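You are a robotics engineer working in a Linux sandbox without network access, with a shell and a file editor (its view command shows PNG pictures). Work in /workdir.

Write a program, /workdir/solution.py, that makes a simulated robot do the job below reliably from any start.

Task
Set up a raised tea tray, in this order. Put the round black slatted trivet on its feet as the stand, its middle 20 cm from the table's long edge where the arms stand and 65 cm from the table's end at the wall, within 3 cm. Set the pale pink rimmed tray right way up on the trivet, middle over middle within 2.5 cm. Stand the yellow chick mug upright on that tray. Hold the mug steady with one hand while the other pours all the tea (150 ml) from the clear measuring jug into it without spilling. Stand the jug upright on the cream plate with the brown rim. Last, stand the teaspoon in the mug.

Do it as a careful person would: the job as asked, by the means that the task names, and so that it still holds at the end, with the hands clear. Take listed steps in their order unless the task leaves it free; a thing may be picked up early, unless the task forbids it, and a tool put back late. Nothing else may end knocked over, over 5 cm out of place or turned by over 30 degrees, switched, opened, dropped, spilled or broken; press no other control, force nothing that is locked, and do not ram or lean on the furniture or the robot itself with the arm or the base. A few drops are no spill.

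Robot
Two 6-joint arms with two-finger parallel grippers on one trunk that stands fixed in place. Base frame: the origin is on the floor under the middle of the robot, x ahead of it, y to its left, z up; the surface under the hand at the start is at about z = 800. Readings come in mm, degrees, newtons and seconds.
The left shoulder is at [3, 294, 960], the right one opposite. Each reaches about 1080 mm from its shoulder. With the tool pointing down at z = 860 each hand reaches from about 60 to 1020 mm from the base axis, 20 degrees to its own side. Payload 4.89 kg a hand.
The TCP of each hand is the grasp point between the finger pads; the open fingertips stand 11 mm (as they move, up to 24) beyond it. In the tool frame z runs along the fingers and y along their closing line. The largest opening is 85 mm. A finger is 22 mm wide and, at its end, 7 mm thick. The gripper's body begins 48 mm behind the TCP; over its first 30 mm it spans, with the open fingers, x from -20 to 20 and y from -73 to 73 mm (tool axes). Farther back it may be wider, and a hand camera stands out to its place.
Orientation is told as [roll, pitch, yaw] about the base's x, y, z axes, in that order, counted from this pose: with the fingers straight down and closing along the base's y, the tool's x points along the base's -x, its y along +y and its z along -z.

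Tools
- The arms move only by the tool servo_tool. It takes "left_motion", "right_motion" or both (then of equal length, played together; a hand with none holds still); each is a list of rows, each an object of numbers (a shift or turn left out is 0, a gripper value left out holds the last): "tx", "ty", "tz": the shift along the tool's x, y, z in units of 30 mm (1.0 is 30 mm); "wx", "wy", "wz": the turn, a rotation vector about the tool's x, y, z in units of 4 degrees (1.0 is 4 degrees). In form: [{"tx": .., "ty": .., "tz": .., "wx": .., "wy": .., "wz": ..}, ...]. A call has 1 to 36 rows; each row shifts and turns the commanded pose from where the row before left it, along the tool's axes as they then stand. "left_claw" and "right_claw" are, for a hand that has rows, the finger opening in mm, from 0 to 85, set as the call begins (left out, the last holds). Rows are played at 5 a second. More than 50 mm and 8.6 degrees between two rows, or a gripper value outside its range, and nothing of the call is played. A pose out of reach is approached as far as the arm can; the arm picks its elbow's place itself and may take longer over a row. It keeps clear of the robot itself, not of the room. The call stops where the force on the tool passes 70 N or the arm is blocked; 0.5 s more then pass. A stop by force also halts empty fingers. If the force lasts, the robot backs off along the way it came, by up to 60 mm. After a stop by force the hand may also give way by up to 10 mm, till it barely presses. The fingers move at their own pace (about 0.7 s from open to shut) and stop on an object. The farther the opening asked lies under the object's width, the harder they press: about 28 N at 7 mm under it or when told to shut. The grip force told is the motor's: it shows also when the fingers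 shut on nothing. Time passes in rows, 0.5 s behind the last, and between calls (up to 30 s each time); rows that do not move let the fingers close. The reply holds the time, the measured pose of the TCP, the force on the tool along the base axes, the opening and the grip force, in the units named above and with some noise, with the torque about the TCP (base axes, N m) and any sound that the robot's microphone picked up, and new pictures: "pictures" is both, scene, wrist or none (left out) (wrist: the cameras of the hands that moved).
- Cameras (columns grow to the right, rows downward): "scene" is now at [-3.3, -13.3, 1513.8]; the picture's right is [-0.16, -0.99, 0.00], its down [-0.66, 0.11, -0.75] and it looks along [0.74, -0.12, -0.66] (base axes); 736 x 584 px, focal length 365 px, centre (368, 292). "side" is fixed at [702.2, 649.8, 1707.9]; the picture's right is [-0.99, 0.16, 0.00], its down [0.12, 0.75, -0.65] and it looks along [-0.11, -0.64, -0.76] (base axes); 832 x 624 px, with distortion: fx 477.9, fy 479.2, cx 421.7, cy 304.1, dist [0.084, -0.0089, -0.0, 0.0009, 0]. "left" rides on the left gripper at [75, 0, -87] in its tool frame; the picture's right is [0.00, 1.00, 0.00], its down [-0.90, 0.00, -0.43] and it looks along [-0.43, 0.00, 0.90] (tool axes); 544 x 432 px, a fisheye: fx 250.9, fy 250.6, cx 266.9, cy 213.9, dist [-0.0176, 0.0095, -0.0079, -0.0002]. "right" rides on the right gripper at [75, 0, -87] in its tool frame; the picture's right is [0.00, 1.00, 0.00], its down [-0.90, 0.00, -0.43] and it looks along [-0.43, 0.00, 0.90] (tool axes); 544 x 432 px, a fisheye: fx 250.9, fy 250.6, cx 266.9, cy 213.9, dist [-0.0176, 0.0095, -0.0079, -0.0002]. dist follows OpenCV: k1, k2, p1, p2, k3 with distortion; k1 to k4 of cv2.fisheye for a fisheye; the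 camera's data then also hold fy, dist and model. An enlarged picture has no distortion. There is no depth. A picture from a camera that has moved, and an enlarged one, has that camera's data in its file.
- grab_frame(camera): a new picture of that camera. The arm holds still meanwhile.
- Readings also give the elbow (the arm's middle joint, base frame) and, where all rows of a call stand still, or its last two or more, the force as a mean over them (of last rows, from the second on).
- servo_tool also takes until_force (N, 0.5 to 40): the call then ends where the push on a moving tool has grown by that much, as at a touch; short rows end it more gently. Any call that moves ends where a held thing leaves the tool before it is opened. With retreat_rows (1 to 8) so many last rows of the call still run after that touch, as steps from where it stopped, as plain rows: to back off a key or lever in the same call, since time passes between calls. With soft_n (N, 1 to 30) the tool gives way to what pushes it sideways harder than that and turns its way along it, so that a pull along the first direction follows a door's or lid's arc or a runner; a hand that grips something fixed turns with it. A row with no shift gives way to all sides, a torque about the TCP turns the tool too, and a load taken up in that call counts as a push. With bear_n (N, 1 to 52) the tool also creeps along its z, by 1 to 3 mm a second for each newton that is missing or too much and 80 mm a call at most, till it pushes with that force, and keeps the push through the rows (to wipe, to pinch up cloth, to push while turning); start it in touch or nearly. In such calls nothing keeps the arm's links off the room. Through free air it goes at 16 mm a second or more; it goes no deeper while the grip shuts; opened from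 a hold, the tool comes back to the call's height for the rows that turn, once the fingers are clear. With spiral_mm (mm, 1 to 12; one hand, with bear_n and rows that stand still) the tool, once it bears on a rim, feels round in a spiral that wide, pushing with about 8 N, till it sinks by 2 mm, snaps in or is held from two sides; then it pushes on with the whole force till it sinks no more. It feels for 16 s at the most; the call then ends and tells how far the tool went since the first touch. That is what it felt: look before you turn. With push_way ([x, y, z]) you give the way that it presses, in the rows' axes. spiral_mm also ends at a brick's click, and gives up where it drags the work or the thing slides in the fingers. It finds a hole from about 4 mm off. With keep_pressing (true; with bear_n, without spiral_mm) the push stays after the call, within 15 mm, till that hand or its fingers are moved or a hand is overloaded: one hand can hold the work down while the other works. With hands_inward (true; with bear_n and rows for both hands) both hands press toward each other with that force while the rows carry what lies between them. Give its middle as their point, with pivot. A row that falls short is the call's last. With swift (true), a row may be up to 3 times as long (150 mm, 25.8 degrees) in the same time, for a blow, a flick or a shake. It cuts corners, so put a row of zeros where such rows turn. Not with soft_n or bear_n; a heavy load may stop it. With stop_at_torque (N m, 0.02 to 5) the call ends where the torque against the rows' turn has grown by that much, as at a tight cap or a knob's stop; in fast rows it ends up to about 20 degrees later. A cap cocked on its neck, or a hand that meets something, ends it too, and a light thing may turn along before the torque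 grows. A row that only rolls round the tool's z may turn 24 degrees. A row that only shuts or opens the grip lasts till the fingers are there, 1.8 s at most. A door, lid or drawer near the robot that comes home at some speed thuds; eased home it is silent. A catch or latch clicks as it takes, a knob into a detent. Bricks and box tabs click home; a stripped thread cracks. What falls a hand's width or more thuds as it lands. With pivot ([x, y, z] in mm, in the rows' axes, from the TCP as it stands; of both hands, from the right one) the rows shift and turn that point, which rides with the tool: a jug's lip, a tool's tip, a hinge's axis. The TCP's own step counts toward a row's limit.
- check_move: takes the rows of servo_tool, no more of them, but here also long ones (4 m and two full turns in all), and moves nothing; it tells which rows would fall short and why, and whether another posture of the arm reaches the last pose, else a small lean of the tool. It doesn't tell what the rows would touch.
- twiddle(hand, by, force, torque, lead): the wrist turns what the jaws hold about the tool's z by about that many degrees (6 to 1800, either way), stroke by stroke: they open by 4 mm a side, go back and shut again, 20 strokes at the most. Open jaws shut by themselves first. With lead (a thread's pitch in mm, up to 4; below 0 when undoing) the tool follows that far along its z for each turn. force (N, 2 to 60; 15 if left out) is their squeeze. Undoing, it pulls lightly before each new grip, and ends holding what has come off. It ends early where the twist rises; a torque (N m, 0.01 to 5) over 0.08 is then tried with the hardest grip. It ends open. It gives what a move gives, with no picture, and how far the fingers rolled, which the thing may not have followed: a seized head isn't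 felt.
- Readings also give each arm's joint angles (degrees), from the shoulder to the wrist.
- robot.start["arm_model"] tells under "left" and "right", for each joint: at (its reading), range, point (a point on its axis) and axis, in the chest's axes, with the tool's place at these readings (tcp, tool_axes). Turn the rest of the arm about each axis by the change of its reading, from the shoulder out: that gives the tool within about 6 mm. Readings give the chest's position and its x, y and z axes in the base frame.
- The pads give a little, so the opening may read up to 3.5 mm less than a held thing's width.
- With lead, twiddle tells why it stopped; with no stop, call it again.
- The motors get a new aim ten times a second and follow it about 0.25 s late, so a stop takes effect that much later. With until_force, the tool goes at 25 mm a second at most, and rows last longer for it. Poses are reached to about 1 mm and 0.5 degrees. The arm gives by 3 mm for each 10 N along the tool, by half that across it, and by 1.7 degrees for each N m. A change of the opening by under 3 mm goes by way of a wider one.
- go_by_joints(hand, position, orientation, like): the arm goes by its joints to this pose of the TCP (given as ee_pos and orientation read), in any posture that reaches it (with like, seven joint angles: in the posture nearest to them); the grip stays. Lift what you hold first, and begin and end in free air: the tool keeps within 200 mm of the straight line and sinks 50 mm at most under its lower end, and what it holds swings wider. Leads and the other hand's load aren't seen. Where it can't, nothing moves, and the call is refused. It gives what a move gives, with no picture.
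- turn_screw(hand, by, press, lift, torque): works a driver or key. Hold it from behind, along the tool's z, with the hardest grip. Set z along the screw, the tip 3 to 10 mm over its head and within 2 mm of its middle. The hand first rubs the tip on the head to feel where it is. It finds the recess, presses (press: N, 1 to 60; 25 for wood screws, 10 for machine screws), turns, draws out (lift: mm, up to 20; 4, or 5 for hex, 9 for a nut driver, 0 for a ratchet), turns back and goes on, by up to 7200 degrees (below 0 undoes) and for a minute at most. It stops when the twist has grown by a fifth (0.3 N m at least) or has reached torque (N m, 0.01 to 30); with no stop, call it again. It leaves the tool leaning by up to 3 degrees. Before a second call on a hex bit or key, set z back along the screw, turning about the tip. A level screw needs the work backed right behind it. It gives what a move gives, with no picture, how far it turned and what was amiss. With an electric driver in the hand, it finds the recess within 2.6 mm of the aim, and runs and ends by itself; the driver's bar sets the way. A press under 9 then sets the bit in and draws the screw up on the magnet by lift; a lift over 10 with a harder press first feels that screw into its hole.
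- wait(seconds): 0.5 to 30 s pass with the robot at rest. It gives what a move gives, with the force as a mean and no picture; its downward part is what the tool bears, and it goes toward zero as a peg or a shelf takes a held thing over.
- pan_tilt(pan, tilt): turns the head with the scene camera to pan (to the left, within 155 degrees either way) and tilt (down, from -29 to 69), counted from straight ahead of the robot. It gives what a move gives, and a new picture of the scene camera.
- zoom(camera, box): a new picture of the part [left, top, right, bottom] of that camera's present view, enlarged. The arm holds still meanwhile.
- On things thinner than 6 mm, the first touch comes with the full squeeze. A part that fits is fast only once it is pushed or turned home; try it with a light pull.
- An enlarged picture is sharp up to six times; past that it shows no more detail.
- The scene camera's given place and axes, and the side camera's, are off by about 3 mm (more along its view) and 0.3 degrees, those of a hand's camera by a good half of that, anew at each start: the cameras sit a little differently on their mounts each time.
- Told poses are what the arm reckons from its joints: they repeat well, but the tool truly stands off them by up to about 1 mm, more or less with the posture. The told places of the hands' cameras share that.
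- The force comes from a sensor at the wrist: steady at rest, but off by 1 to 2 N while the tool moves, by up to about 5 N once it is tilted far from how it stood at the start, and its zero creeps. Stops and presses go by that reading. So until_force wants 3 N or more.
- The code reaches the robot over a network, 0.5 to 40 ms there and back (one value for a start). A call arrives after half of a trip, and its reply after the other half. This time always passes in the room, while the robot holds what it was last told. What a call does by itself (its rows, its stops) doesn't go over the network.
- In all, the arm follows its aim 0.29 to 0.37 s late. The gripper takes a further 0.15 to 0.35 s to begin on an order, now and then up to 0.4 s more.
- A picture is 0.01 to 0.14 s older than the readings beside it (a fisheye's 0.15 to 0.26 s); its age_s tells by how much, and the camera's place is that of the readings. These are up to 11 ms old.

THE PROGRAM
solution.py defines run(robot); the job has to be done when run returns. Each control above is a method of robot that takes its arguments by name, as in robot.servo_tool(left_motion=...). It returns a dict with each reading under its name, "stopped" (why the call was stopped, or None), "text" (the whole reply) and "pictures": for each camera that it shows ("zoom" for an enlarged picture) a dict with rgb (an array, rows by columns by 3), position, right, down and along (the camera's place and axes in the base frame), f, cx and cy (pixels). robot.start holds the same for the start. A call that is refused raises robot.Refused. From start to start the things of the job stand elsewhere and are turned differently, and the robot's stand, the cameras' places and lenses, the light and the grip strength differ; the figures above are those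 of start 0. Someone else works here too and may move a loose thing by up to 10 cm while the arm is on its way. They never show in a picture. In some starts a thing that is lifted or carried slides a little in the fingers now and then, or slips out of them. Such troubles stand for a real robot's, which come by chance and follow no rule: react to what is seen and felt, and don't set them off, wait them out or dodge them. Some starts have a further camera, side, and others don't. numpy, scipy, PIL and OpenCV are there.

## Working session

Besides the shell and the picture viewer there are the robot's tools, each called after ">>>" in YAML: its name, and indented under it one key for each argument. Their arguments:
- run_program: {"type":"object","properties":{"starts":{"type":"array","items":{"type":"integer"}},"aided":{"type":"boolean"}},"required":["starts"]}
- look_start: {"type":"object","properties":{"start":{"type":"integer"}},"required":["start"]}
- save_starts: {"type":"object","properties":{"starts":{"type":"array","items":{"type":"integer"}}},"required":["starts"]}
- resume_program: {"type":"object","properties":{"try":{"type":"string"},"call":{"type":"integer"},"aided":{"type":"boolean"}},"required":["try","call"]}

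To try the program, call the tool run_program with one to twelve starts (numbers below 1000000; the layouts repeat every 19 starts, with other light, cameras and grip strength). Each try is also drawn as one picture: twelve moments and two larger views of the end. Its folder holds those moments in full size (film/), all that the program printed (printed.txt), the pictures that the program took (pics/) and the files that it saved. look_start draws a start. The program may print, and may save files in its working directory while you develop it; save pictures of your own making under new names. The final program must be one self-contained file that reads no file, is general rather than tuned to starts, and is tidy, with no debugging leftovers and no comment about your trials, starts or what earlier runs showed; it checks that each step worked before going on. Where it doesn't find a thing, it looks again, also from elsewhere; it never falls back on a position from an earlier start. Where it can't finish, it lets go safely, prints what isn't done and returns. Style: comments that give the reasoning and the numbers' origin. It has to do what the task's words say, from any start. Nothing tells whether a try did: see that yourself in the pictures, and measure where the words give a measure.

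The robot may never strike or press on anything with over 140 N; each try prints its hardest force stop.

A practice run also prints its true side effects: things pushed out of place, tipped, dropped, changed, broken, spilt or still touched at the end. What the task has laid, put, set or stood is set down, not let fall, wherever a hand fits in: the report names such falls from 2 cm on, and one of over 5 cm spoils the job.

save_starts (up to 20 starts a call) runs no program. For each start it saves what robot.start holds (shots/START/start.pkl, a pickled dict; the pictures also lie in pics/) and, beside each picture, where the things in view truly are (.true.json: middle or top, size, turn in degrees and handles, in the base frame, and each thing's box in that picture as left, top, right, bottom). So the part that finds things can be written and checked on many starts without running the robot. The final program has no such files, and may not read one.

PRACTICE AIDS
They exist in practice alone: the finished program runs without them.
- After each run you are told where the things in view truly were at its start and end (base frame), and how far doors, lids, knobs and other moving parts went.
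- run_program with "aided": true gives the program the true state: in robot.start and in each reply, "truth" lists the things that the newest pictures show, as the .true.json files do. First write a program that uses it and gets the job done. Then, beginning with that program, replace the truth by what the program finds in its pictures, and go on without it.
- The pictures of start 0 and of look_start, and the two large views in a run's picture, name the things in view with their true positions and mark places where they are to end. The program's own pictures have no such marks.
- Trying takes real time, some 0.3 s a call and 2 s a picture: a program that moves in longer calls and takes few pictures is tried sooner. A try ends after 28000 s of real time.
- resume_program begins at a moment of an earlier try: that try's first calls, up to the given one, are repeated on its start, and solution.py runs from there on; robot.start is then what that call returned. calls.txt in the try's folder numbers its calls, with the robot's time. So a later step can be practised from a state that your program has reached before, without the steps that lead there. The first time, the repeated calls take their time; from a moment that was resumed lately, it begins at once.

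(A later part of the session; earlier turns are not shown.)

```bash
cd /workdir; cat src/a_geometry.py src/b_room.py
```

```text
"""Set up a raised tea tray: trivet, tray, mug, tea, jug on its plate, spoon in the mug.

The head camera finds the table and the things on it; a hand's camera measures each thing again
just before it is touched. Every move is first checked against a simple model of the room, and
every step is checked afterwards and done again if it did not work.

Lengths are in mm, angles in degrees and forces in N. A pose is a 4 x 4 matrix in the base frame.
A thing's frame has its origin in the middle of its underside, with z up.
"""
import warnings
from collections import Counter, namedtuple
from contextlib import contextmanager
from itertools import islice, product

import cv2
import numpy as np
from scipy.ndimage import maximum_filter1d, uniform_filter1d
from scipy.optimize import linprog
from scipy.spatial.transform import Rotation

# A level tool is the singular case of roll, pitch and yaw; the angles given for it are still right.
warnings.filterwarnings("ignore", message="Gimbal lock")


class Trouble(Exception):
    """An attempt did not work; the message says why."""


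# ------------------------------------------------------------------------------------ geometry

UP = np.array([0.0, 0.0, 1.0])
TOOL_DOWN = np.diag([-1.0, 1.0, -1.0])  # the tool's axes at roll = pitch = yaw = 0
TABLE_Z = 800.0


def first(option):
    """Options are tuples that begin with their cost or score."""
    return option[0]


def norm(v):
    return np.linalg.norm(v, axis=-1)


def unit(v):
    v = np.asarray(v, float)
    return v / np.maximum(norm(v), 1e-9)[..., None]


def grid(*axes):
    """All combinations of the values given for each axis."""
    return [np.ravel(axis).astype(float) for axis in np.meshgrid(*axes, indexing="ij")]


def way(heading):
    """The level unit vector(s) of this heading."""
    a = np.radians(heading)
    return np.stack([np.cos(a), np.sin(a), 0.0 * a], -1)


def heading_of(v):
    return np.degrees(np.arctan2(v[..., 1], v[..., 0]))


def wrapped(angle):
    return (angle + 180.0) % 360.0 - 180.0


def at(x=0.0, y=0.0, z=0.0):
    """The pure shift(s) by x, y, z."""
    shift = np.stack(np.broadcast_arrays(x, y, z), -1)
    poses = np.tile(np.eye(4), shift.shape[:-1] + (1, 1))
    poses[..., :3, 3] = shift
    return poses


def spin(axis, angle):
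    """The pure turn(s) about the axis "x", "y" or "z"."""
    a = np.radians(angle)
    i, j = {"x": (1, 2), "y": (2, 0), "z": (0, 1)}[axis]
    poses = at(0.0 * a)
    poses[..., i, i] = poses[..., j, j] = np.cos(a)
    poses[..., j, i], poses[..., i, j] = np.sin(a), -np.sin(a)
    return poses


def placed(x, y, z, yaw):
    """The pose(s) of an upright thing."""
    return at(x, y, z) @ spin("z", yaw)


def aim(heading, lean=0.0, flip=False):
    """A tool whose fingers lean from straight down toward the heading and close across it.

    The hand's camera is then behind and under the fingers, or above them with flip.
    """
    return spin("z", heading) @ spin("y", 180.0 - lean) @ spin("z", 180.0 * flip)


def inv(pose):
    return np.linalg.inv(pose)


def place_of(pose):
    return pose[..., :3, 3]


def yaw_of(pose):
    return heading_of(pose[..., :3, 0])


def distance(a, b):
    return norm(place_of(a) - place_of(b))


def level_distance(a, b):
    return norm((place_of(a) - place_of(b))[..., :2])


def raised(pose, height):
    return at(z=height) @ pose


def backed(pose, length):
    """The tool drawn back along its fingers."""
    return pose @ at(z=-np.asarray(length, float))


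def carried(pose, points):
    """Points given in the frame(s) of pose, in the base frame."""
    return points @ np.swapaxes(pose[..., :3, :3], -1, -2) + pose[..., None, :3, 3]


def angle_between(a, b):
    trace = (a[..., :3, :3] * b[..., :3, :3]).sum((-1, -2))
    return np.degrees(np.arccos(np.clip((trace - 1) / 2, -1, 1)))


def between(a, b, share):
    """The pose(s) that share of the straight way from pose a to pose b."""
    share = np.asarray(share, float)[..., None]
    turn = Rotation.from_matrix(a[:3, :3].T @ b[:3, :3]).as_rotvec()
    poses = at(*np.moveaxis(place_of(a) + share * (place_of(b) - place_of(a)), -1, 0))
    poses[..., :3, :3] = a[:3, :3] @ Rotation.from_rotvec(share * turn).as_matrix()
    return poses


def line(*corners, step=12.0):
    """Poses along straight legs through the corners, at most step mm and 4 degrees apart."""
    legs = [corners[0][None]]
    for a, b in zip(corners, corners[1:]):
        count = int(max(distance(a, b) / step, angle_between(a, b) / 4.0)) + 1
        legs.append(between(a, b, np.arange(1, count + 1) / count))
    return np.concatenate(legs)


def ring(radius, z, count):
    return radius * way(np.arange(count) * 360.0 / count) + z * UP


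def balls(points, radius):
    """Rows of x, y, z, radius: the shape in which arms and loads are checked for room."""
    points = np.asarray(points, float)
    return np.concatenate([points, np.broadcast_to(radius, points.shape[:-1])[..., None]], -1)


def balls_at(pose, shape):
    return balls(carried(pose, shape[:, :3]), shape[:, 3])


# ------------------------------------------------------------------------------------ the arms

# Lengths and joint ranges as robot.start["arm_model"] gives them, without the fixed third joint.
HANDS = ("left", "right")
SIDE = {"left": 1.0, "right": -1.0}
UPPER_ARM, FOREARM, WRIST_SIDE, WRIST_LINK, TOOL_LENGTH = 425.0, 392.0, 134.0, 100.0, 242.0
JOINT_LOW = np.array([-170.0, -95.0, 2.0, -66.0, -170.0, -175.0])
JOINT_HIGH = np.array([170.0, 112.0, 164.0, 273.0, 170.0, 175.0])
CAMERA_IN_TOOL = at(75.0, 0.0, -87.0) @ spin("y", -25.5)  # its z is the line of sight


def other(hand):
    return HANDS[hand == "left"]


def arm_base(hand):
    return np.array([60.0, 420.0 * SIDE[hand], 960.0])


def joints_for(poses, hand, posture):
    """Joint angles for tool poses, and how many degrees they keep from limits (< 0: no reach).

    Posture +1 is the one of the start, for a hand that points down; -1 has the wrist turned
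    over, which keeps it off the table when the hand is level. The fifth joint has that sign.
    """
    side, x, z = SIDE[hand], poses[..., :3, 0], poses[..., :3, 2]
    wrist = place_of(poses) - TOOL_LENGTH * z - arm_base(hand)
    offset = WRIST_SIDE / np.maximum(norm(wrist[..., :2]), WRIST_SIDE)
    swing = heading_of(wrist) + side * np.degrees(np.arcsin(offset))
    ahead, across = way(swing), way(swing + 90.0)
    bend = posture * np.arccos(np.clip(-side * (z * across).sum(-1), -1, 1))
    pitch = np.arctan2(-(z * ahead).sum(-1), -z[..., 2]) + (posture < 0) * np.pi
    link = np.cos(pitch)[..., None] * ahead - np.sin(pitch)[..., None] * UP
    end = wrist - WRIST_LINK * link
    out, up = (end * ahead).sum(-1), end[..., 2]
    cosine = (out ** 2 + up ** 2 - UPPER_ARM ** 2 - FOREARM ** 2) / (2 * UPPER_ARM * FOREARM)
    elbow = np.arccos(np.clip(cosine, -1, 1))
    shoulder = np.arctan2(out, up) - np.arctan2(FOREARM * np.sin(elbow),
                                                UPPER_ARM + FOREARM * np.cos(elbow))
    roll = -side * np.arctan2((np.cross(x, link) * z).sum(-1), -(link * x).sum(-1))
    q = np.degrees(np.stack([-side * np.radians(swing), shoulder, elbow,
                             shoulder + elbow - pitch, bend, roll], -1))
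    q[..., 3] = wrapped(q[..., 3] - 103.5) + 103.5  # about the middle of its range
    spare = np.minimum(q - JOINT_LOW, JOINT_HIGH - q).min(-1) - 5.0
    # A stretched elbow, a straight wrist and a wrist over the base axis are singular.
    singular = np.minimum.reduce([q[..., 2] - 18.0, 72.0 - np.abs(np.abs(q[..., 4]) - 90.0),
                                  100.0 * (0.75 - offset)])
    return q, np.minimum(spare, singular)


def arm_at(q, hand):
    """The tool pose(s) at these joint angles, and the arm's links as balls."""
    side, q = SIDE[hand], np.asarray(q, float)
    ahead, across = way(-side * q[..., 0]), way(90.0 - side * q[..., 0])
    inward = -side * across

    def pointing(angle):
        return np.sin(angle) * ahead + np.cos(angle) * UP

    _, shoulder, elbow, nod, bend, roll = np.moveaxis(np.radians(q)[..., None], -2, 0)
    pitch = shoulder + elbow - nod
    link = pointing(pitch + np.pi / 2)
    z = np.cos(bend) * inward - np.sin(bend) * pointing(pitch)
    x = -np.cos(roll) * link + np.sin(side * roll) * np.cross(z, link)
    base = arm_base(hand) + 0.0 * ahead
    knee = base + UPPER_ARM * pointing(shoulder)
    end = knee + FOREARM * pointing(shoulder + elbow)
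    corner = end + WRIST_SIDE * inward
    wrist = corner + WRIST_LINK * link
    pose = at(*np.moveaxis(wrist + TOOL_LENGTH * z, -1, 0))
    pose[..., :3, :3] = np.stack([x, np.cross(z, x), z], -1)
    # From, to, radius, number of balls: the housings and tubes as they measure in the pictures.
    tubes = [(base + 138 * inward, knee + 138 * inward, 62, 7),
             (knee + 170 * inward, knee, 68, 3), (knee, end, 48, 8),
             (end - 20 * inward, corner, 47, 4), (corner - 25 * link, wrist, 47, 4),
             (wrist - 20 * z, wrist + 135 * z, 45, 5)]
    links = [balls(np.moveaxis(np.linspace(a, b, n), 0, -2), r) for a, b, r, n in tubes]
    return pose, np.concatenate(links, -2)


def fingertip(gap):
    """How far the fingertips stand beyond the TCP; they swing forward as they close."""
    return np.interp(gap, [20.0, 55.0, 85.0], [24.0, 20.0, 11.0])


def finger_shape(gap):
    tip, pad = fingertip(gap), gap / 2
    one = np.array([[-5, pad + 4, tip - 6, 6], [5, pad + 4, tip - 6, 6],
                    [0, pad + 6, tip - 21, 12], [0, pad + 13, tip - 42, 15]])
    return np.concatenate([one, one * [1, -1, 1, 1]])


def palm_shape(gap):
    """The gripper behind its fingers: knuckles, body and camera."""
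    knuckle = np.array([[0, 32 + 0.3 * gap, -46, 17], [0, 40 + 0.18 * gap, -68, 20],
                        [0, 32, -90, 24]])
    body = np.array([[0, 0, -74, 28], [78, 0, -103, 30], [48, 0, -112, 22]])
    return np.concatenate([knuckle, knuckle * [1, -1, 1, 1], body])


# ------------------------------------------------------------------------------------ the room

# The things' measures. The x axis runs along the tray's length, toward the handle of the mug
# and of the jug, and toward the bowl of the spoon.
TRIVET_RADIUS, TRIVET_HEIGHT = 90.0, 18.0
TRAY_HALF_LENGTH, TRAY_HALF_WIDTH, TRAY_HEIGHT, TRAY_FLOOR = 145.0, 102.5, 20.0, 3.0
MUG_RIM, MUG_HEIGHT, MUG_FLOOR, MUG_BEAK_AT = 42.0, 114.0, 4.0, 77.4
JUG_RIM, JUG_HEIGHT, JUG_LIP = 60.0, 145.0, 71.0
PLATE_RADIUS, PLATE_HEIGHT, PLATE_FLOOR = 85.0, 18.0, 5.0
SPOON_HALF_LENGTH = 70.0
TABLE_DEPTH, TABLE_LENGTH = 620.0, 1528.0
# What a thing may rest on but the table: up to how far off its middle along x and y, and how high.
SUPPORTS = {"tray": ("trivet", 70, 70, TRIVET_HEIGHT), "mug": ("tray", 120, 80, TRAY_FLOOR),
            "jug": ("plate", 50, 50, PLATE_FLOOR), "spoon": ("tray", 125, 85, TRAY_FLOOR)}
# For the flat ones: how far along x the centre of mass is, and spots of the underside.
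UNDERSIDES = {
    "tray": (0.0, np.column_stack(grid(np.linspace(-139, 139, 29), np.linspace(-96, 96, 21), 0.0))),
    "spoon": (28.0, np.array([(x, y, np.interp(x, [-70, -25, 15, 45], [0, 7, 7, 0]))
                              for x in range(-70, 61, 4) for y in (-1, 1)])),
}

# As an obstacle a thing is a few upright prisms with rounded corners:
# x, y, half length, half width, radius round that rectangle, bottom, top.
PRISMS = {
    "trivet": [(0, 0, 0, 0, TRIVET_RADIUS, 0, TRIVET_HEIGHT)],
    "tray": [(0, 0, TRAY_HALF_LENGTH, TRAY_HALF_WIDTH, 0, 0, 0),  # its underside and its rim
             *((x * (TRAY_HALF_LENGTH - 4), y * (TRAY_HALF_WIDTH - 4), 135 * y * y, 93 * x * x, 4, 0,
                TRAY_HEIGHT) for x, y in ((1, 0), (-1, 0), (0, 1), (0, -1)))],
    "mug": [(0, 0, 0, 0, 55, 0, MUG_HEIGHT), (68, 0, 10, 0, 9, 20, 102),
            (13, 59, 0, 0, 14, 35, 80)],
    "jug": [(0, 0, 0, 0, JUG_RIM, 0, JUG_HEIGHT), (-58, 0, 0, 0, 13, 115, JUG_HEIGHT),
            (77, 0, 14, 0, 12, 32, 138)],
    "plate": [(0, 0, 0, 0, PLATE_RADIUS, 0, PLATE_HEIGHT)],
    "spoon": [(-20, 0, 45, 0, 5, 0, 14), (47, 0, 9, 0, 15, 0, 14)],
}
# What belongs to the room and is kept clear of, counted from the table's near corner at the wall.
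FURNITURE = [
    (1000, 764, 1000, 764, 0, -800, 0),  # the two tables
    (0, -500, 3000, 500, 0, -800, 2000),  # the wall
    (523, 178, 0, 0, 56, 312, 355),  # the lamp: its head, the bend of its neck, its stem, its foot
    (548, 110, 0, 22, 25, 250, 355),
    (590, 65, 12, 12, 32, 0, 320),
    (600, 74, 0, 0, 72, 0, 25),
    (1220, 764, 600, 764, 0, 0, 90),  # the cooking things on the rear table, higher by the stove
    (1250, 350, 600, 350, 0, 0, 220),
    (70, 1440, 0, 0, 70, 0, 240),  # the kitchen roll
    (215, 1200, 0, 128, 14, 0, 30),  # the skimmer's handle and head, and the tongs
    (217, 1360, 0, 0, 60, 0, 30),
    (340, 1310, 35, 135, 15, 0, 30),
]
# The robot's own beam, arm bases and head post, counted from the floor under its middle.
TRUNK = [(20, 0, 130, 560, 0, 0, 800), (-60, 0, 0, 0, 60, 0, 1620)]
# As a load a thing is a set of balls.
LOADS = {
    "trivet": balls(ring(82, 10, 24), 8),
    "tray": balls(list(product(np.linspace(-135, 135, 7), np.linspace(-93, 93, 5), [10])), 10),
    "mug": np.vstack([balls(ring(32, 14, 6), 14),
                      [(0, 0, 55, 55), (70, 0, 42, 18), (70, 0, 82, 18), (13, 59, 57, 15)]]),
    "jug": np.vstack([balls(ring(36, 16, 8), 16), balls(ring(40, 70, 8), 16),
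                      balls(ring(44, 129, 8), 16), [(-63, 0, 138, 8), (92, 0, 45, 14)]]),
    "spoon": balls([(x, 0, 7) for x in np.linspace(-63, 63, 6)], 7),
}


def prisms_at(pose, prisms):
    """Prisms given in the frame of an upright pose, with the heading of their length added."""
    prisms = np.array(prisms, float)
    prisms[:, :2] = carried(pose, prisms[:, :3] * [1, 1, 0])[:, :2]
    prisms[:, 5:] += pose[2, 3]
    return np.column_stack([prisms, np.full(len(prisms), yaw_of(pose))])


def from_corner(a, b):
    """The distance from a square corner of points that are a and b outside of its two sides."""
    return np.hypot(np.maximum(a, 0), np.maximum(b, 0)) + np.minimum(np.maximum(a, b), 0)


def distance_to_prisms(shape, prisms):
    """The least distance from a set of balls to the prisms; below 0 where they overlap."""
    px, py, half_x, half_y, radius, bottom, top, yaw = prisms.T
    x, y, z, size = np.moveaxis(shape, -1, 0)[..., None]
    c, s = np.cos(np.radians(yaw)), np.sin(np.radians(yaw))
    dx = np.abs(c * (x - px) + s * (y - py)) - half_x
    dy = np.abs(c * (y - py) - s * (x - px)) - half_y
    apart = from_corner(from_corner(dx, dy) - radius, np.maximum(z - top, bottom - z))
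    return (apart - size).min((-1, -2))


def distance_to_balls(shape, others):
    a, b = shape[..., :3], others[:, :3]
    squared = (a * a).sum(-1)[..., None] + (b * b).sum(-1) - 2 * a @ b.T
    return (np.sqrt(np.maximum(squared, 0)) - shape[..., 3:] - others[:, 3]).min((-1, -2))


class Room:
    """What has been seen so far: the table and the things of the job."""

    def __init__(self):
        self.corner = None  # pose of the table's near corner at the wall, x into the table
        self.things = {}
        self.jug_emptied = False

    def on_table(self, x, y, yaw=0.0):
        """The pose(s) x from the table's long edge and y from its end at the wall."""
        return self.corner @ placed(x, y, 0.0, yaw)

    def over_table(self, points):
        """Tell which points are over the near table."""
        x, y, _ = np.moveaxis(carried(inv(self.corner), points), -1, 0)
        return (x > 10.0) & (x < TABLE_DEPTH) & (y > 10.0) & (y < TABLE_LENGTH)

    def support(self, name, point):
        """What a thing at this point rests on, and the pose in which it does."""
        bearer, half_x, half_y, floor = SUPPORTS.get(name, (None, 0, 0, 0))
        if bearer in self.things:
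            x, y, _ = carried(inv(self.things[bearer]), point[None])[0]
            if abs(x) < half_x and abs(y) < half_y:
                return bearer, at(point[0], point[1], self.things[bearer][2, 3] + floor)
        return "table", at(point[0], point[1], TABLE_Z)

    def at_rest(self, name, pose):
        """The pose in which a thing rests with its middle and its heading as in this pose."""
        level, bearer = placed(pose[0, 3], pose[1, 3], 0.0, yaw_of(pose)), SUPPORTS.get(name, " ")[0]
        if name not in UNDERSIDES or bearer not in self.things:
            return raised(level, self.support(name, place_of(pose))[1][2, 3])
        # One that has slipped may lie half on its bearer. Its underside is then the lowest plane,
        # at its centre of mass, that is nowhere below the ground.
        centre, spots = UNDERSIDES[name]
        ground = np.full(len(spots), TABLE_Z)
        for prism in prisms_at(self.things[bearer], PRISMS[bearer]):
            top = balls(carried(raised(level, prism[6]), spots * [1, 1, 0]), 0.1)
            over = distance_to_prisms(top[:, None], prism[None]) < 0
            ground[over] = np.maximum(ground[over], prism[6])
        along, across, z = linprog([centre, 0.0, 1.0], A_ub=-(spots * [1, 1, 0] + UP),
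                                   b_ub=spots[:, 2] - ground, bounds=(None, None)).x
        return raised(level, z) @ spin("y", -np.degrees(along)) @ spin("x", np.degrees(across))

    def prisms(self, skip=()):
        """All that is in the way, but for what is named. The table may be named too."""
        parts = [prisms_at(np.eye(4), TRUNK)]
        if self.corner is None:  # till the table is found, anything may stand ahead of the robot
            parts.append(prisms_at(at(z=TABLE_Z), [(1000, 0, 850, 2000, 0, 0, 250)]))
        else:
            parts.append(prisms_at(self.corner, FURNITURE[1:] if "table" in skip else FURNITURE))
        parts += [prisms_at(pose, PRISMS[name])
                  for name, pose in self.things.items() if name not in skip]
        return np.vstack(parts)

    def clearance(self, shape, skip=()):
        return distance_to_prisms(shape, self.prisms(skip))
```

```bash
cd /workdir; cat src/d_vision.py
```

```text
# ------------------------------------------------------------------------------------ seeing

# A tint is a set of weights on the logarithms of red, green and blue. Only its difference between
# neighbouring spots is used, so a camera's gain and colour cast drop out. The scales make the
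# step at a thing's edge several units, and that of grain or a soft shadow less than one.
DARK = np.array([-1.0, -1.0, -1.0]) * 2.5
RED = np.array([1.0, -1.0, 0.0]) * 25.0
YELLOW = np.array([0.5, 0.5, -1.0]) * 8.0
GREEN = np.array([0.0, 1.0, 0.0])
UNSEEN = 0.15  # the score of a stretch of outline that doesn't show; a bare table scores 0

# A thing is known by the outlines of its convex parts: the points that span a part, the tint that
# it has more of than what is behind it, how far in from its edge it has that, and the part's say.
Part = namedtuple("Part", "points tint depth weight clear", defaults=[False])
# Its looks: the parts, and how many of the first of them are round; the tint, place and radius of
# the blob that it is first sought as; the first steps of a fit in mm and degrees (0 if it is all
# round); the score from which a fit is believed, about midway between a true and a chance one; and
# by how many mm its outline may be off, as a picture's scale may be 2 or 3 % out.
Looks = namedtuple("Looks", "parts round tint blob radius step turn enough play")


def lathe(*profile):
    """The points of a round body from its (radius, height) profile."""
    return np.concatenate([ring(radius, z, 48) for radius, z in profile])


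def slab(half_length, half_width, corner, z):
    """The points of a level rectangle with rounded corners."""
    points = carried(spin("z", 5.0), ring(corner, z, 36))
    return points + np.sign(points) * [half_length - corner, half_width - corner, 0.0]


def bar(half_width, *corners):
    """The points of a shape in the x, z plane that reaches so far to either side of it."""
    return np.array([(x, y, z) for x, z in corners for y in (-half_width, half_width)], float)


MUG_PARTS = [  # body, handle, beak
    Part(lathe((38, 0), (51, 14), (53.5, 28), (50.5, 48), (MUG_RIM, MUG_HEIGHT)), YELLOW, 20, 3),
    Part(bar(8, (48, 27), (66, 29), (81, 45), (85, 68), (80, 90), (68, 98), (46, 96)),
         0.7 * DARK + 0.2 * RED, 3, 2),
    Part(carried(spin("z", MUG_BEAK_AT),
                 np.vstack([bar(11, (54, 38), (54, 57)), bar(5, (71, 46), (71, 54))])),
         0.3 * RED, 5, 0.7)]
JUG_PARTS = [  # body, the spout's tip, the handle's top and its leg
    Part(np.vstack([lathe((51.5, 0), (59, JUG_HEIGHT)), bar(1, (-72, JUG_HEIGHT))]),
         1.5 * DARK, 20, 3, True),
    Part(np.vstack([bar(15, (-61, JUG_HEIGHT)), bar(2, (-JUG_LIP, JUG_HEIGHT))]),
         3.0 * DARK, 3, 1.5, True),
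    Part(bar(10.8, (60, 128), (60, 138), (92, 138), (98, 130)), 2.5 * DARK, 1, 1, True),
    Part(bar(10.5, (92, 32), (101, 32), (92, 125), (101, 125)), 2.5 * DARK, 1, 1, True)]
TEA_IN_JUG = Part(lathe((48.5, 3), (48.5, 22)), 0.4 * RED, 20, 2)
SPOON_PARTS = [  # bowl, handle
    Part(carried(at(46.5) @ spin("y", -7.0), lathe((14.5, 8), (9, 0)) * [1.6, 1, 1]), DARK, 3, 3),
    Part(np.vstack([bar(4.5, (-68, 5), (-45, 8)), bar(1.5, (20, 8))]), DARK, 2, 2)]
TRIVET_RING = Part(lathe((89, 9), (TRIVET_RADIUS, 16)), 0.3 * DARK, 4, 1)
TRAY_SHELL = Part(np.vstack([slab(144.5, 102, 24, TRAY_HEIGHT), slab(139, 96, 18, 0)]), RED, 20, 1)
PLATE_RIM = Part(lathe((PLATE_RADIUS + 1.0, 16)), RED + YELLOW, 2.5, 1)  # the brown band's edge
LOOKS = {
    "trivet": Looks([TRIVET_RING], 1, DARK, (0, 0, 14), 90, 5, 0, 0.4, 3.0),
    "tray": Looks([TRAY_SHELL], 0, RED, (0, 0, 10), 120, 10, 6, 0.5, 3.5),
    "mug": Looks(MUG_PARTS, 1, YELLOW, (0, 0, 80), 70, 6, 10, 0.36, 1.5),
    "jug": Looks([TEA_IN_JUG] + JUG_PARTS, 2, RED, (0, 0, 15), 70, 5, 10, 0.28, 1.5),
    "empty jug": Looks(JUG_PARTS, 1, DARK, (0, 0, 60), 70, 5, 10, 0.28, 1.5),
    "plate": Looks([PLATE_RIM], 1, YELLOW, (0, 0, 10), 100, 4, 0, 0.5, 3.0),
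    "spoon": Looks(SPOON_PARTS, 0, DARK, (46.5, 0, 5), 18, 3, 3, 0.38, 1.5),
}
# A hand at the jug sees its spout edge on and little of the tea, but the handle's leg shows well.
CLOSE_LOOKS = {**LOOKS, "jug": LOOKS["jug"]._replace(parts=[
    TEA_IN_JUG._replace(weight=1), JUG_PARTS[0], JUG_PARTS[2], JUG_PARTS[3]._replace(weight=3)])}


def capped(step):
    """Steps of a tint brought into -1 to 1, so that a few stark edges don't outweigh the rest."""
    return step / (1.0 + np.abs(step))


def outline(points, eye, count=48):
    """Spots along the outline of a convex body as the eye sees it, and the outward way at each."""
    rays = unit(points - eye)
    sight = unit(rays.mean(0))
    flat = rays @ np.linalg.svd(sight[None])[2][1:].T / (rays @ sight)[:, None]
    starts = cv2.convexHull(np.float32(1e3 * flat), returnPoints=False).ravel()
    ends = np.roll(starts, -1)
    reached = np.r_[0.0, np.cumsum(norm(rays[ends] - rays[starts]) + 1e-9)]
    index = np.interp((np.arange(count) + 0.5) / count * reached[-1], reached, range(len(reached)))
    leg = index.astype(int)
    along = (points[ends] - points[starts])[leg]
    spots = points[starts][leg] + (index - leg)[:, None] * along
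    outward = unit(np.cross(along, spots - eye))
    return spots, outward * np.sign((outward * (spots - points.mean(0))).sum())


def plane_grid(pose, xs, ys):
    """The points at these x (rows) and y (columns) in the x, y plane of a pose."""
    return carried(pose, np.stack(np.broadcast_arrays(xs[:, None], ys, 0.0), -1))


class Picture:
    """One camera's picture, without what the robot's own arms (given as balls) hide."""

    def __init__(self, camera, arms):
        self.camera, self.eye = camera, np.asarray(camera["position"], float)
        self.axes = np.array([camera["right"], camera["down"], camera["along"]], float)
        self.fisheye = camera.get("model") == "fisheye"
        # The 12 grey levels added keep the grain on black things from counting as contrast.
        self.logs = np.log(np.float32(camera["rgb"]) + 12.0)
        # A clear thing darkens the table behind it, but tells nothing in front of what is black.
        light = self.logs.mean(-1)
        self.white = np.percentile(light, 80)
        self.black = cv2.dilate(np.uint8(light < self.white - 1.0), np.ones((7, 7), np.uint8)) > 0
        rows, columns = light.shape
        off = np.dstack(np.meshgrid(np.arange(2, columns, 4) - camera["cx"],
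                                    np.arange(2, rows, 4) - camera["cy"])) / camera["f"]
        angle = norm(off) if self.fisheye else np.arctan(norm(off))
        rays = np.dstack([np.sin(angle)[..., None] * unit(off), np.cos(angle)]) @ self.axes
        toward = arms[:, :3] - self.eye
        sizes = (arms[:, 3] + 2.0) / norm(toward)
        apart = sizes < 0.85  # all but the balls that stand for the camera's own housing
        hidden = (rays @ unit(toward[apart]).T > np.sqrt(1.0 - sizes[apart] ** 2)).any(-1)
        if self.fisheye:  # the lens's black surround, and the palm along the bottom
            hidden |= (angle > 1.05) | (off[..., 1] > 0.53)
        hidden = cv2.resize(np.uint8(hidden), (columns, rows), interpolation=cv2.INTER_NEAREST)
        self.hidden = hidden > 0

    def pixels(self, points):
        camera = self.camera
        x, y, z = np.moveaxis(np.float32(points - self.eye) @ np.float32(self.axes.T), -1, 0)
        if self.fisheye:
            off = np.hypot(x, y) + 1e-6
            angle = np.minimum(np.arctan2(off, z), 1.3)
            scale = angle * np.polyval(np.float32([*camera["dist"][::-1], 1.0]), angle ** 2) / off
        else:
            scale = 1.0 / np.maximum(z, 1.0)
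        return (np.float32(camera["cx"] + camera["f"] * scale * x),
                np.float32(camera["cy"] + camera.get("fy", camera["f"]) * scale * y))

    def pixel_size(self, point):
        """How many mm a pixel covers at that point."""
        return norm(point - self.eye) / self.camera["f"]

    def sample(self, points, tint, blur, clear=False):
        """The tint at these points of the room, blurred by so many mm; NaN where it is hidden."""
        sigma = np.clip(blur / self.pixel_size(points.reshape(-1, 3).mean(0)), 0.5, 12.0)
        image = cv2.GaussianBlur(self.logs @ np.float32(tint), (0, 0), float(sigma))
        image[self.hidden | (clear & self.black)] = np.nan
        u, v = self.pixels(points.reshape(-1, points.shape[-2], 3))
        batch = 30000  # remap takes no more rows at once
        values = [cv2.remap(image, u[i:i + batch], v[i:i + batch], cv2.INTER_LINEAR,
                            borderValue=np.nan) for i in range(0, len(u), batch)]
        return np.concatenate(values).reshape(points.shape[:-1])

    def match(self, parts, poses, shifts, span):
        """How well the parts' outlines fit, from -1 to 1, for each pose with each shift.

        The tint is compared span mm inside and outside each spot of an outline.
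        """
        total = 0.0
        for part in parts:
            outlines = [outline(points, self.eye) for points in carried(poses, part.points)]
            spots, outward = np.swapaxes(outlines, 0, 1)
            pairs = np.stack([spots - min(span, part.depth) * outward, spots + span * outward])
            inside, outside = self.sample(pairs[:, :, None] + shifts[:, None], part.tint,
                                          0.4 * span, part.clear)
            total += part.weight * np.nan_to_num(capped(inside - outside), nan=UNSEEN).mean(-1)
        return total / sum(part.weight for part in parts)

    def fit(self, looks, pose, reach, swing, step=None):
        """The score and the pose of the best fit within reach mm and swing degrees of a pose.

        The thing slides on its underside and turns about its blob. Each round halves the steps.
        """
        step, blob = step or looks.step, at(*looks.blob)
        turn = looks.turn * step / looks.step
        finest = max(1.5 * self.pixel_size(place_of(pose @ blob)), looks.play)
        while step > 0.3:
            offsets = step * np.arange(-(reach // step), reach // step + 1)
            angles = turn * np.arange(-(swing // turn), swing // turn + 1) if turn else np.zeros(1)
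            shifts = np.column_stack(grid(offsets, offsets)) @ pose[:3, :2].T
            poses = pose @ blob @ spin("z", angles) @ inv(blob)
            scores = self.match(looks.parts, poses, shifts, max(step, finest))
            i, j = np.unravel_index(scores.argmax(), scores.shape)
            pose = at(*shifts[j]) @ poses[i]
            reach, swing, step, turn = 1.1 * step, 1.1 * turn, step / 2.0, turn / 2.0
        return scores.max(), pose

    def seek(self, looks, pose):
        """The best fit about a roughly known place, turned any way. Round parts need no turning."""
        if not looks.round:
            return self.fit(looks, pose, 0.6 * looks.radius, 180.0)
        body = looks._replace(parts=looks.parts[:looks.round], turn=0)
        return self.fit(looks, self.fit(body, pose, looks.radius, 0.0)[1], looks.step, 180.0)

    def blobs(self, looks, spots):
        """The places of the blobs of a thing's tint on a grid of spots, the most marked first."""
        pitch = norm(spots[0, 1] - spots[0, 0])
        plan = np.ma.masked_invalid(self.sample(spots, looks.tint, pitch / 2, looks.parts[0].clear))
        seen = np.float32(~np.ma.getmaskarray(plan))
        plan = np.float32(capped(0.5 * (plan - np.ma.median(plan))).filled(0.0))
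        core, around = (cv2.GaussianBlur(plan, (0, 0), sigma)
                        / (cv2.GaussianBlur(seen, (0, 0), sigma) + 1e-6)
                        for sigma in looks.radius / pitch * np.array([0.5, 1.0]))
        marked = (core - around) * seen
        peaks = (marked > 0) & (marked == cv2.dilate(marked, np.ones((7, 7), np.uint8)))
        return spots[peaks][np.argsort(-marked[peaks])]

    def table_corner(self, guess, reach):
        """The table's near corner at the wall within reach mm of a guess, or None.

        The long edge is a sharp step from the white top to something darker. Things may overhang
        and break it, but only at the wall does it end for good.
        """
        def steps(frame, across, along):
            dark = self.sample(plane_grid(frame, across, along), DARK, 1.0)
            white = dark[4:] < DARK.sum() * (self.white - 0.35)  # at most a third darker
            return capped(0.5 * (dark[:-4] - dark[4:])) * white

        across, edges = np.arange(-reach, reach, 2.0), []
        for frame in guess @ spin("z", np.arange(-5.0, 5.1, 0.25)):
            scores = np.nan_to_num(steps(frame, across, np.arange(0.0, 1000.0, 8.0))).mean(1)
            scores = uniform_filter1d(scores, 3)
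            edges.append((scores.max(), frame @ at(across[scores.argmax() + 2])))
        edge, frame = max(edges, key=first)
        along = np.arange(-reach, reach, 2.0)
        profile = steps(frame, np.arange(-8.0, 9.0, 4.0), along)[0]
        ahead = np.convolve(np.nan_to_num(profile), np.ones(15) / 15.0, "valid")  # over 30 mm
        start = np.argmax(ahead > 0.42)  # the edge gives about 0.7, a shadow on the wall 0.25
        self.dbg = edge, ahead[:max(start - 20, 1)].max(), ahead[start + 12]  # DEV
        if edge < 0.12 or start < 20 or np.isnan(profile[start - 20:start + 15]).any():
            return None
        # The crease at the wall is shaded, so the step sets in 4 mm from it.
        return frame @ at(y=along[start + np.argmax(profile[start:] > 0.3)] - 4.0)


class Eyes:
    """Takes pictures and finds the things of the job in them."""

    def __init__(self, robot, arms, room):
        self.robot, self.arms, self.room = robot, arms, room

    def picture(self, reply, camera):
        return Picture(reply["pictures"][camera], np.vstack([self.arms.shape(h) for h in HANDS]))

    def from_hand(self, hand):
        return self.picture(self.robot.grab_frame(camera=hand), hand)

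    def from_head(self, point, radius=None):
        """Turn the head to the point, and enlarge what is within the radius if one is given."""
        toward = point - self.robot.start["pictures"]["scene"]["position"]
        tilt = np.degrees(np.arctan2(-toward[2], norm(toward[:2])))
        reply = self.robot.pan_tilt(pan=float(heading_of(toward)), tilt=float(min(tilt, 68.0)))
        wide = self.picture(reply, "scene")
        if radius is None:
            return wide
        size = np.array(wide.hidden.shape[::-1])
        half = radius / wide.pixel_size(point) * size / size[0]
        box = np.clip(np.array(wide.pixels(point)) + [-half, half], 0, size).astype(int)
        return self.picture(self.robot.zoom(camera="scene", box=box.ravel().tolist()), "zoom")

    def looks(self, name, known_looks):
        return known_looks["empty jug" if name == "jug" and self.room.jug_emptied else name]

    def plausible(self, name, picture, point):
        """Tell whether a point is on the table, and neither in nor behind another thing."""
        sight = balls(point + np.outer(np.arange(0, 200, 15), unit(picture.eye - point)), 16.0)
        skip = (name, "table", self.room.support(name, point)[0])
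        return self.room.over_table(point[None])[0] and self.room.clearance(sight, skip) > 0

    def candidates(self, name, looks, picture, point, reach):
        """Fits (score, pose) where a thing was, and at the likeliest places round the point."""
        offsets = np.arange(-reach, reach, 5.0)
        level = raised(self.room.support(name, point)[1], looks.blob[2])
        blobs = picture.blobs(looks, plane_grid(level, offsets, offsets))
        blobs = islice((blob for blob in blobs if self.plausible(name, picture, blob)), 4)
        fits = [picture.seek(looks, self.room.support(name, blob)[1] @ at(-looks.blob[0]))
                for blob in blobs]
        fits = [(score, pose) for score, pose in fits
                if self.plausible(name, picture, place_of(pose @ at(*looks.blob)))]
        if name in self.room.things:
            fits.append(picture.seek(looks, self.room.things[name]))
        return fits

    def locate(self, name, picture, point, reach):
        """The score and pose of a thing within reach mm of the point; None if it doesn't show."""
        looks = self.looks(name, LOOKS)
        fits = self.candidates(name, looks, picture, point, reach)
        if not fits:
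            return None
        pose = self.room.at_rest(name, max(fits, key=first)[1])
        score, pose = picture.fit(looks, pose, 3.0 * looks.step, 2.0 * looks.turn)
        if name == "jug":  # its handle is so faint that only the finest steps are sure to find it
            score, pose = picture.fit(looks, pose, 1.5, 180.0, step=1.25)
        return (score, pose) if score >= looks.enough else None

    def recheck(self, name, picture):
        """Tell whether a thing shows where it was measured, and its pose if it shows elsewhere.

        This is for pictures from close by, which show little of it and measure it less well.
        """
        looks, known = self.looks(name, CLOSE_LOOKS), self.room.things[name]
        # A camera's given line of sight may be a degree out: 18 mm from as far off as the head.
        slack = max(4.0, 0.018 * norm(place_of(known) - picture.eye))
        score, _ = picture.fit(looks, known, slack, 2.0 * looks.turn / looks.step, step=2.0)
        fits = self.candidates(name, looks, picture, place_of(known), 160.0)
        rival, pose = max((fit for fit in fits if level_distance(fit[1], known) > slack + 8.0),
                          key=first, default=(0.0, None))
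        self.dbg = score, rival  # DEV
        return (score > max(rival - 0.04, UNSEEN + 0.04),
                pose if rival > max(score + 0.04, looks.enough) else None)

    def look_into_mug(self, picture):
        """Tell from a picture from above whether there is tea in the mug, and a spoon in the tea.

        Tea is far redder than the mug's rim and has hardly any green; the spoon mirrors the mug.
        """
        mug, offsets = self.room.things["mug"], np.arange(-30.0, 31.0)
        rim = carried(mug, ring(MUG_RIM - 3.0, MUG_HEIGHT, 60))
        # The spots of the mouth through which the camera sees the tea, 85 mm further down.
        mouth = plane_grid(raised(mug, MUG_HEIGHT), offsets, offsets).reshape(-1, 3)
        surface = mouth + (mouth - picture.eye) * 85.0 / (picture.eye[2] - mouth[0, 2])
        off_axis = norm((np.stack([mouth, surface]) - place_of(mug))[..., :2])
        mouth = mouth[(off_axis[0] < 30.0) & (off_axis[1] < 38.0)]
        red, green = (picture.sample(mouth[None], tint, 0.7)
                      - np.nanmedian(picture.sample(rim[None], tint, 0.7)) for tint in (RED, GREEN))
        tea = np.nanmedian(red - 5.0 * green) > 11.0  # tea gives 15 or more, the bare floor 7
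        self.dbg = np.nanmedian(red - 5.0 * green), np.mean(green > 0.7 * np.nanmedian(green))  # DEV
        return tea, tea and np.mean(green > 0.7 * np.nanmedian(green)) > 0.04  # a spoon covers 0.1
```

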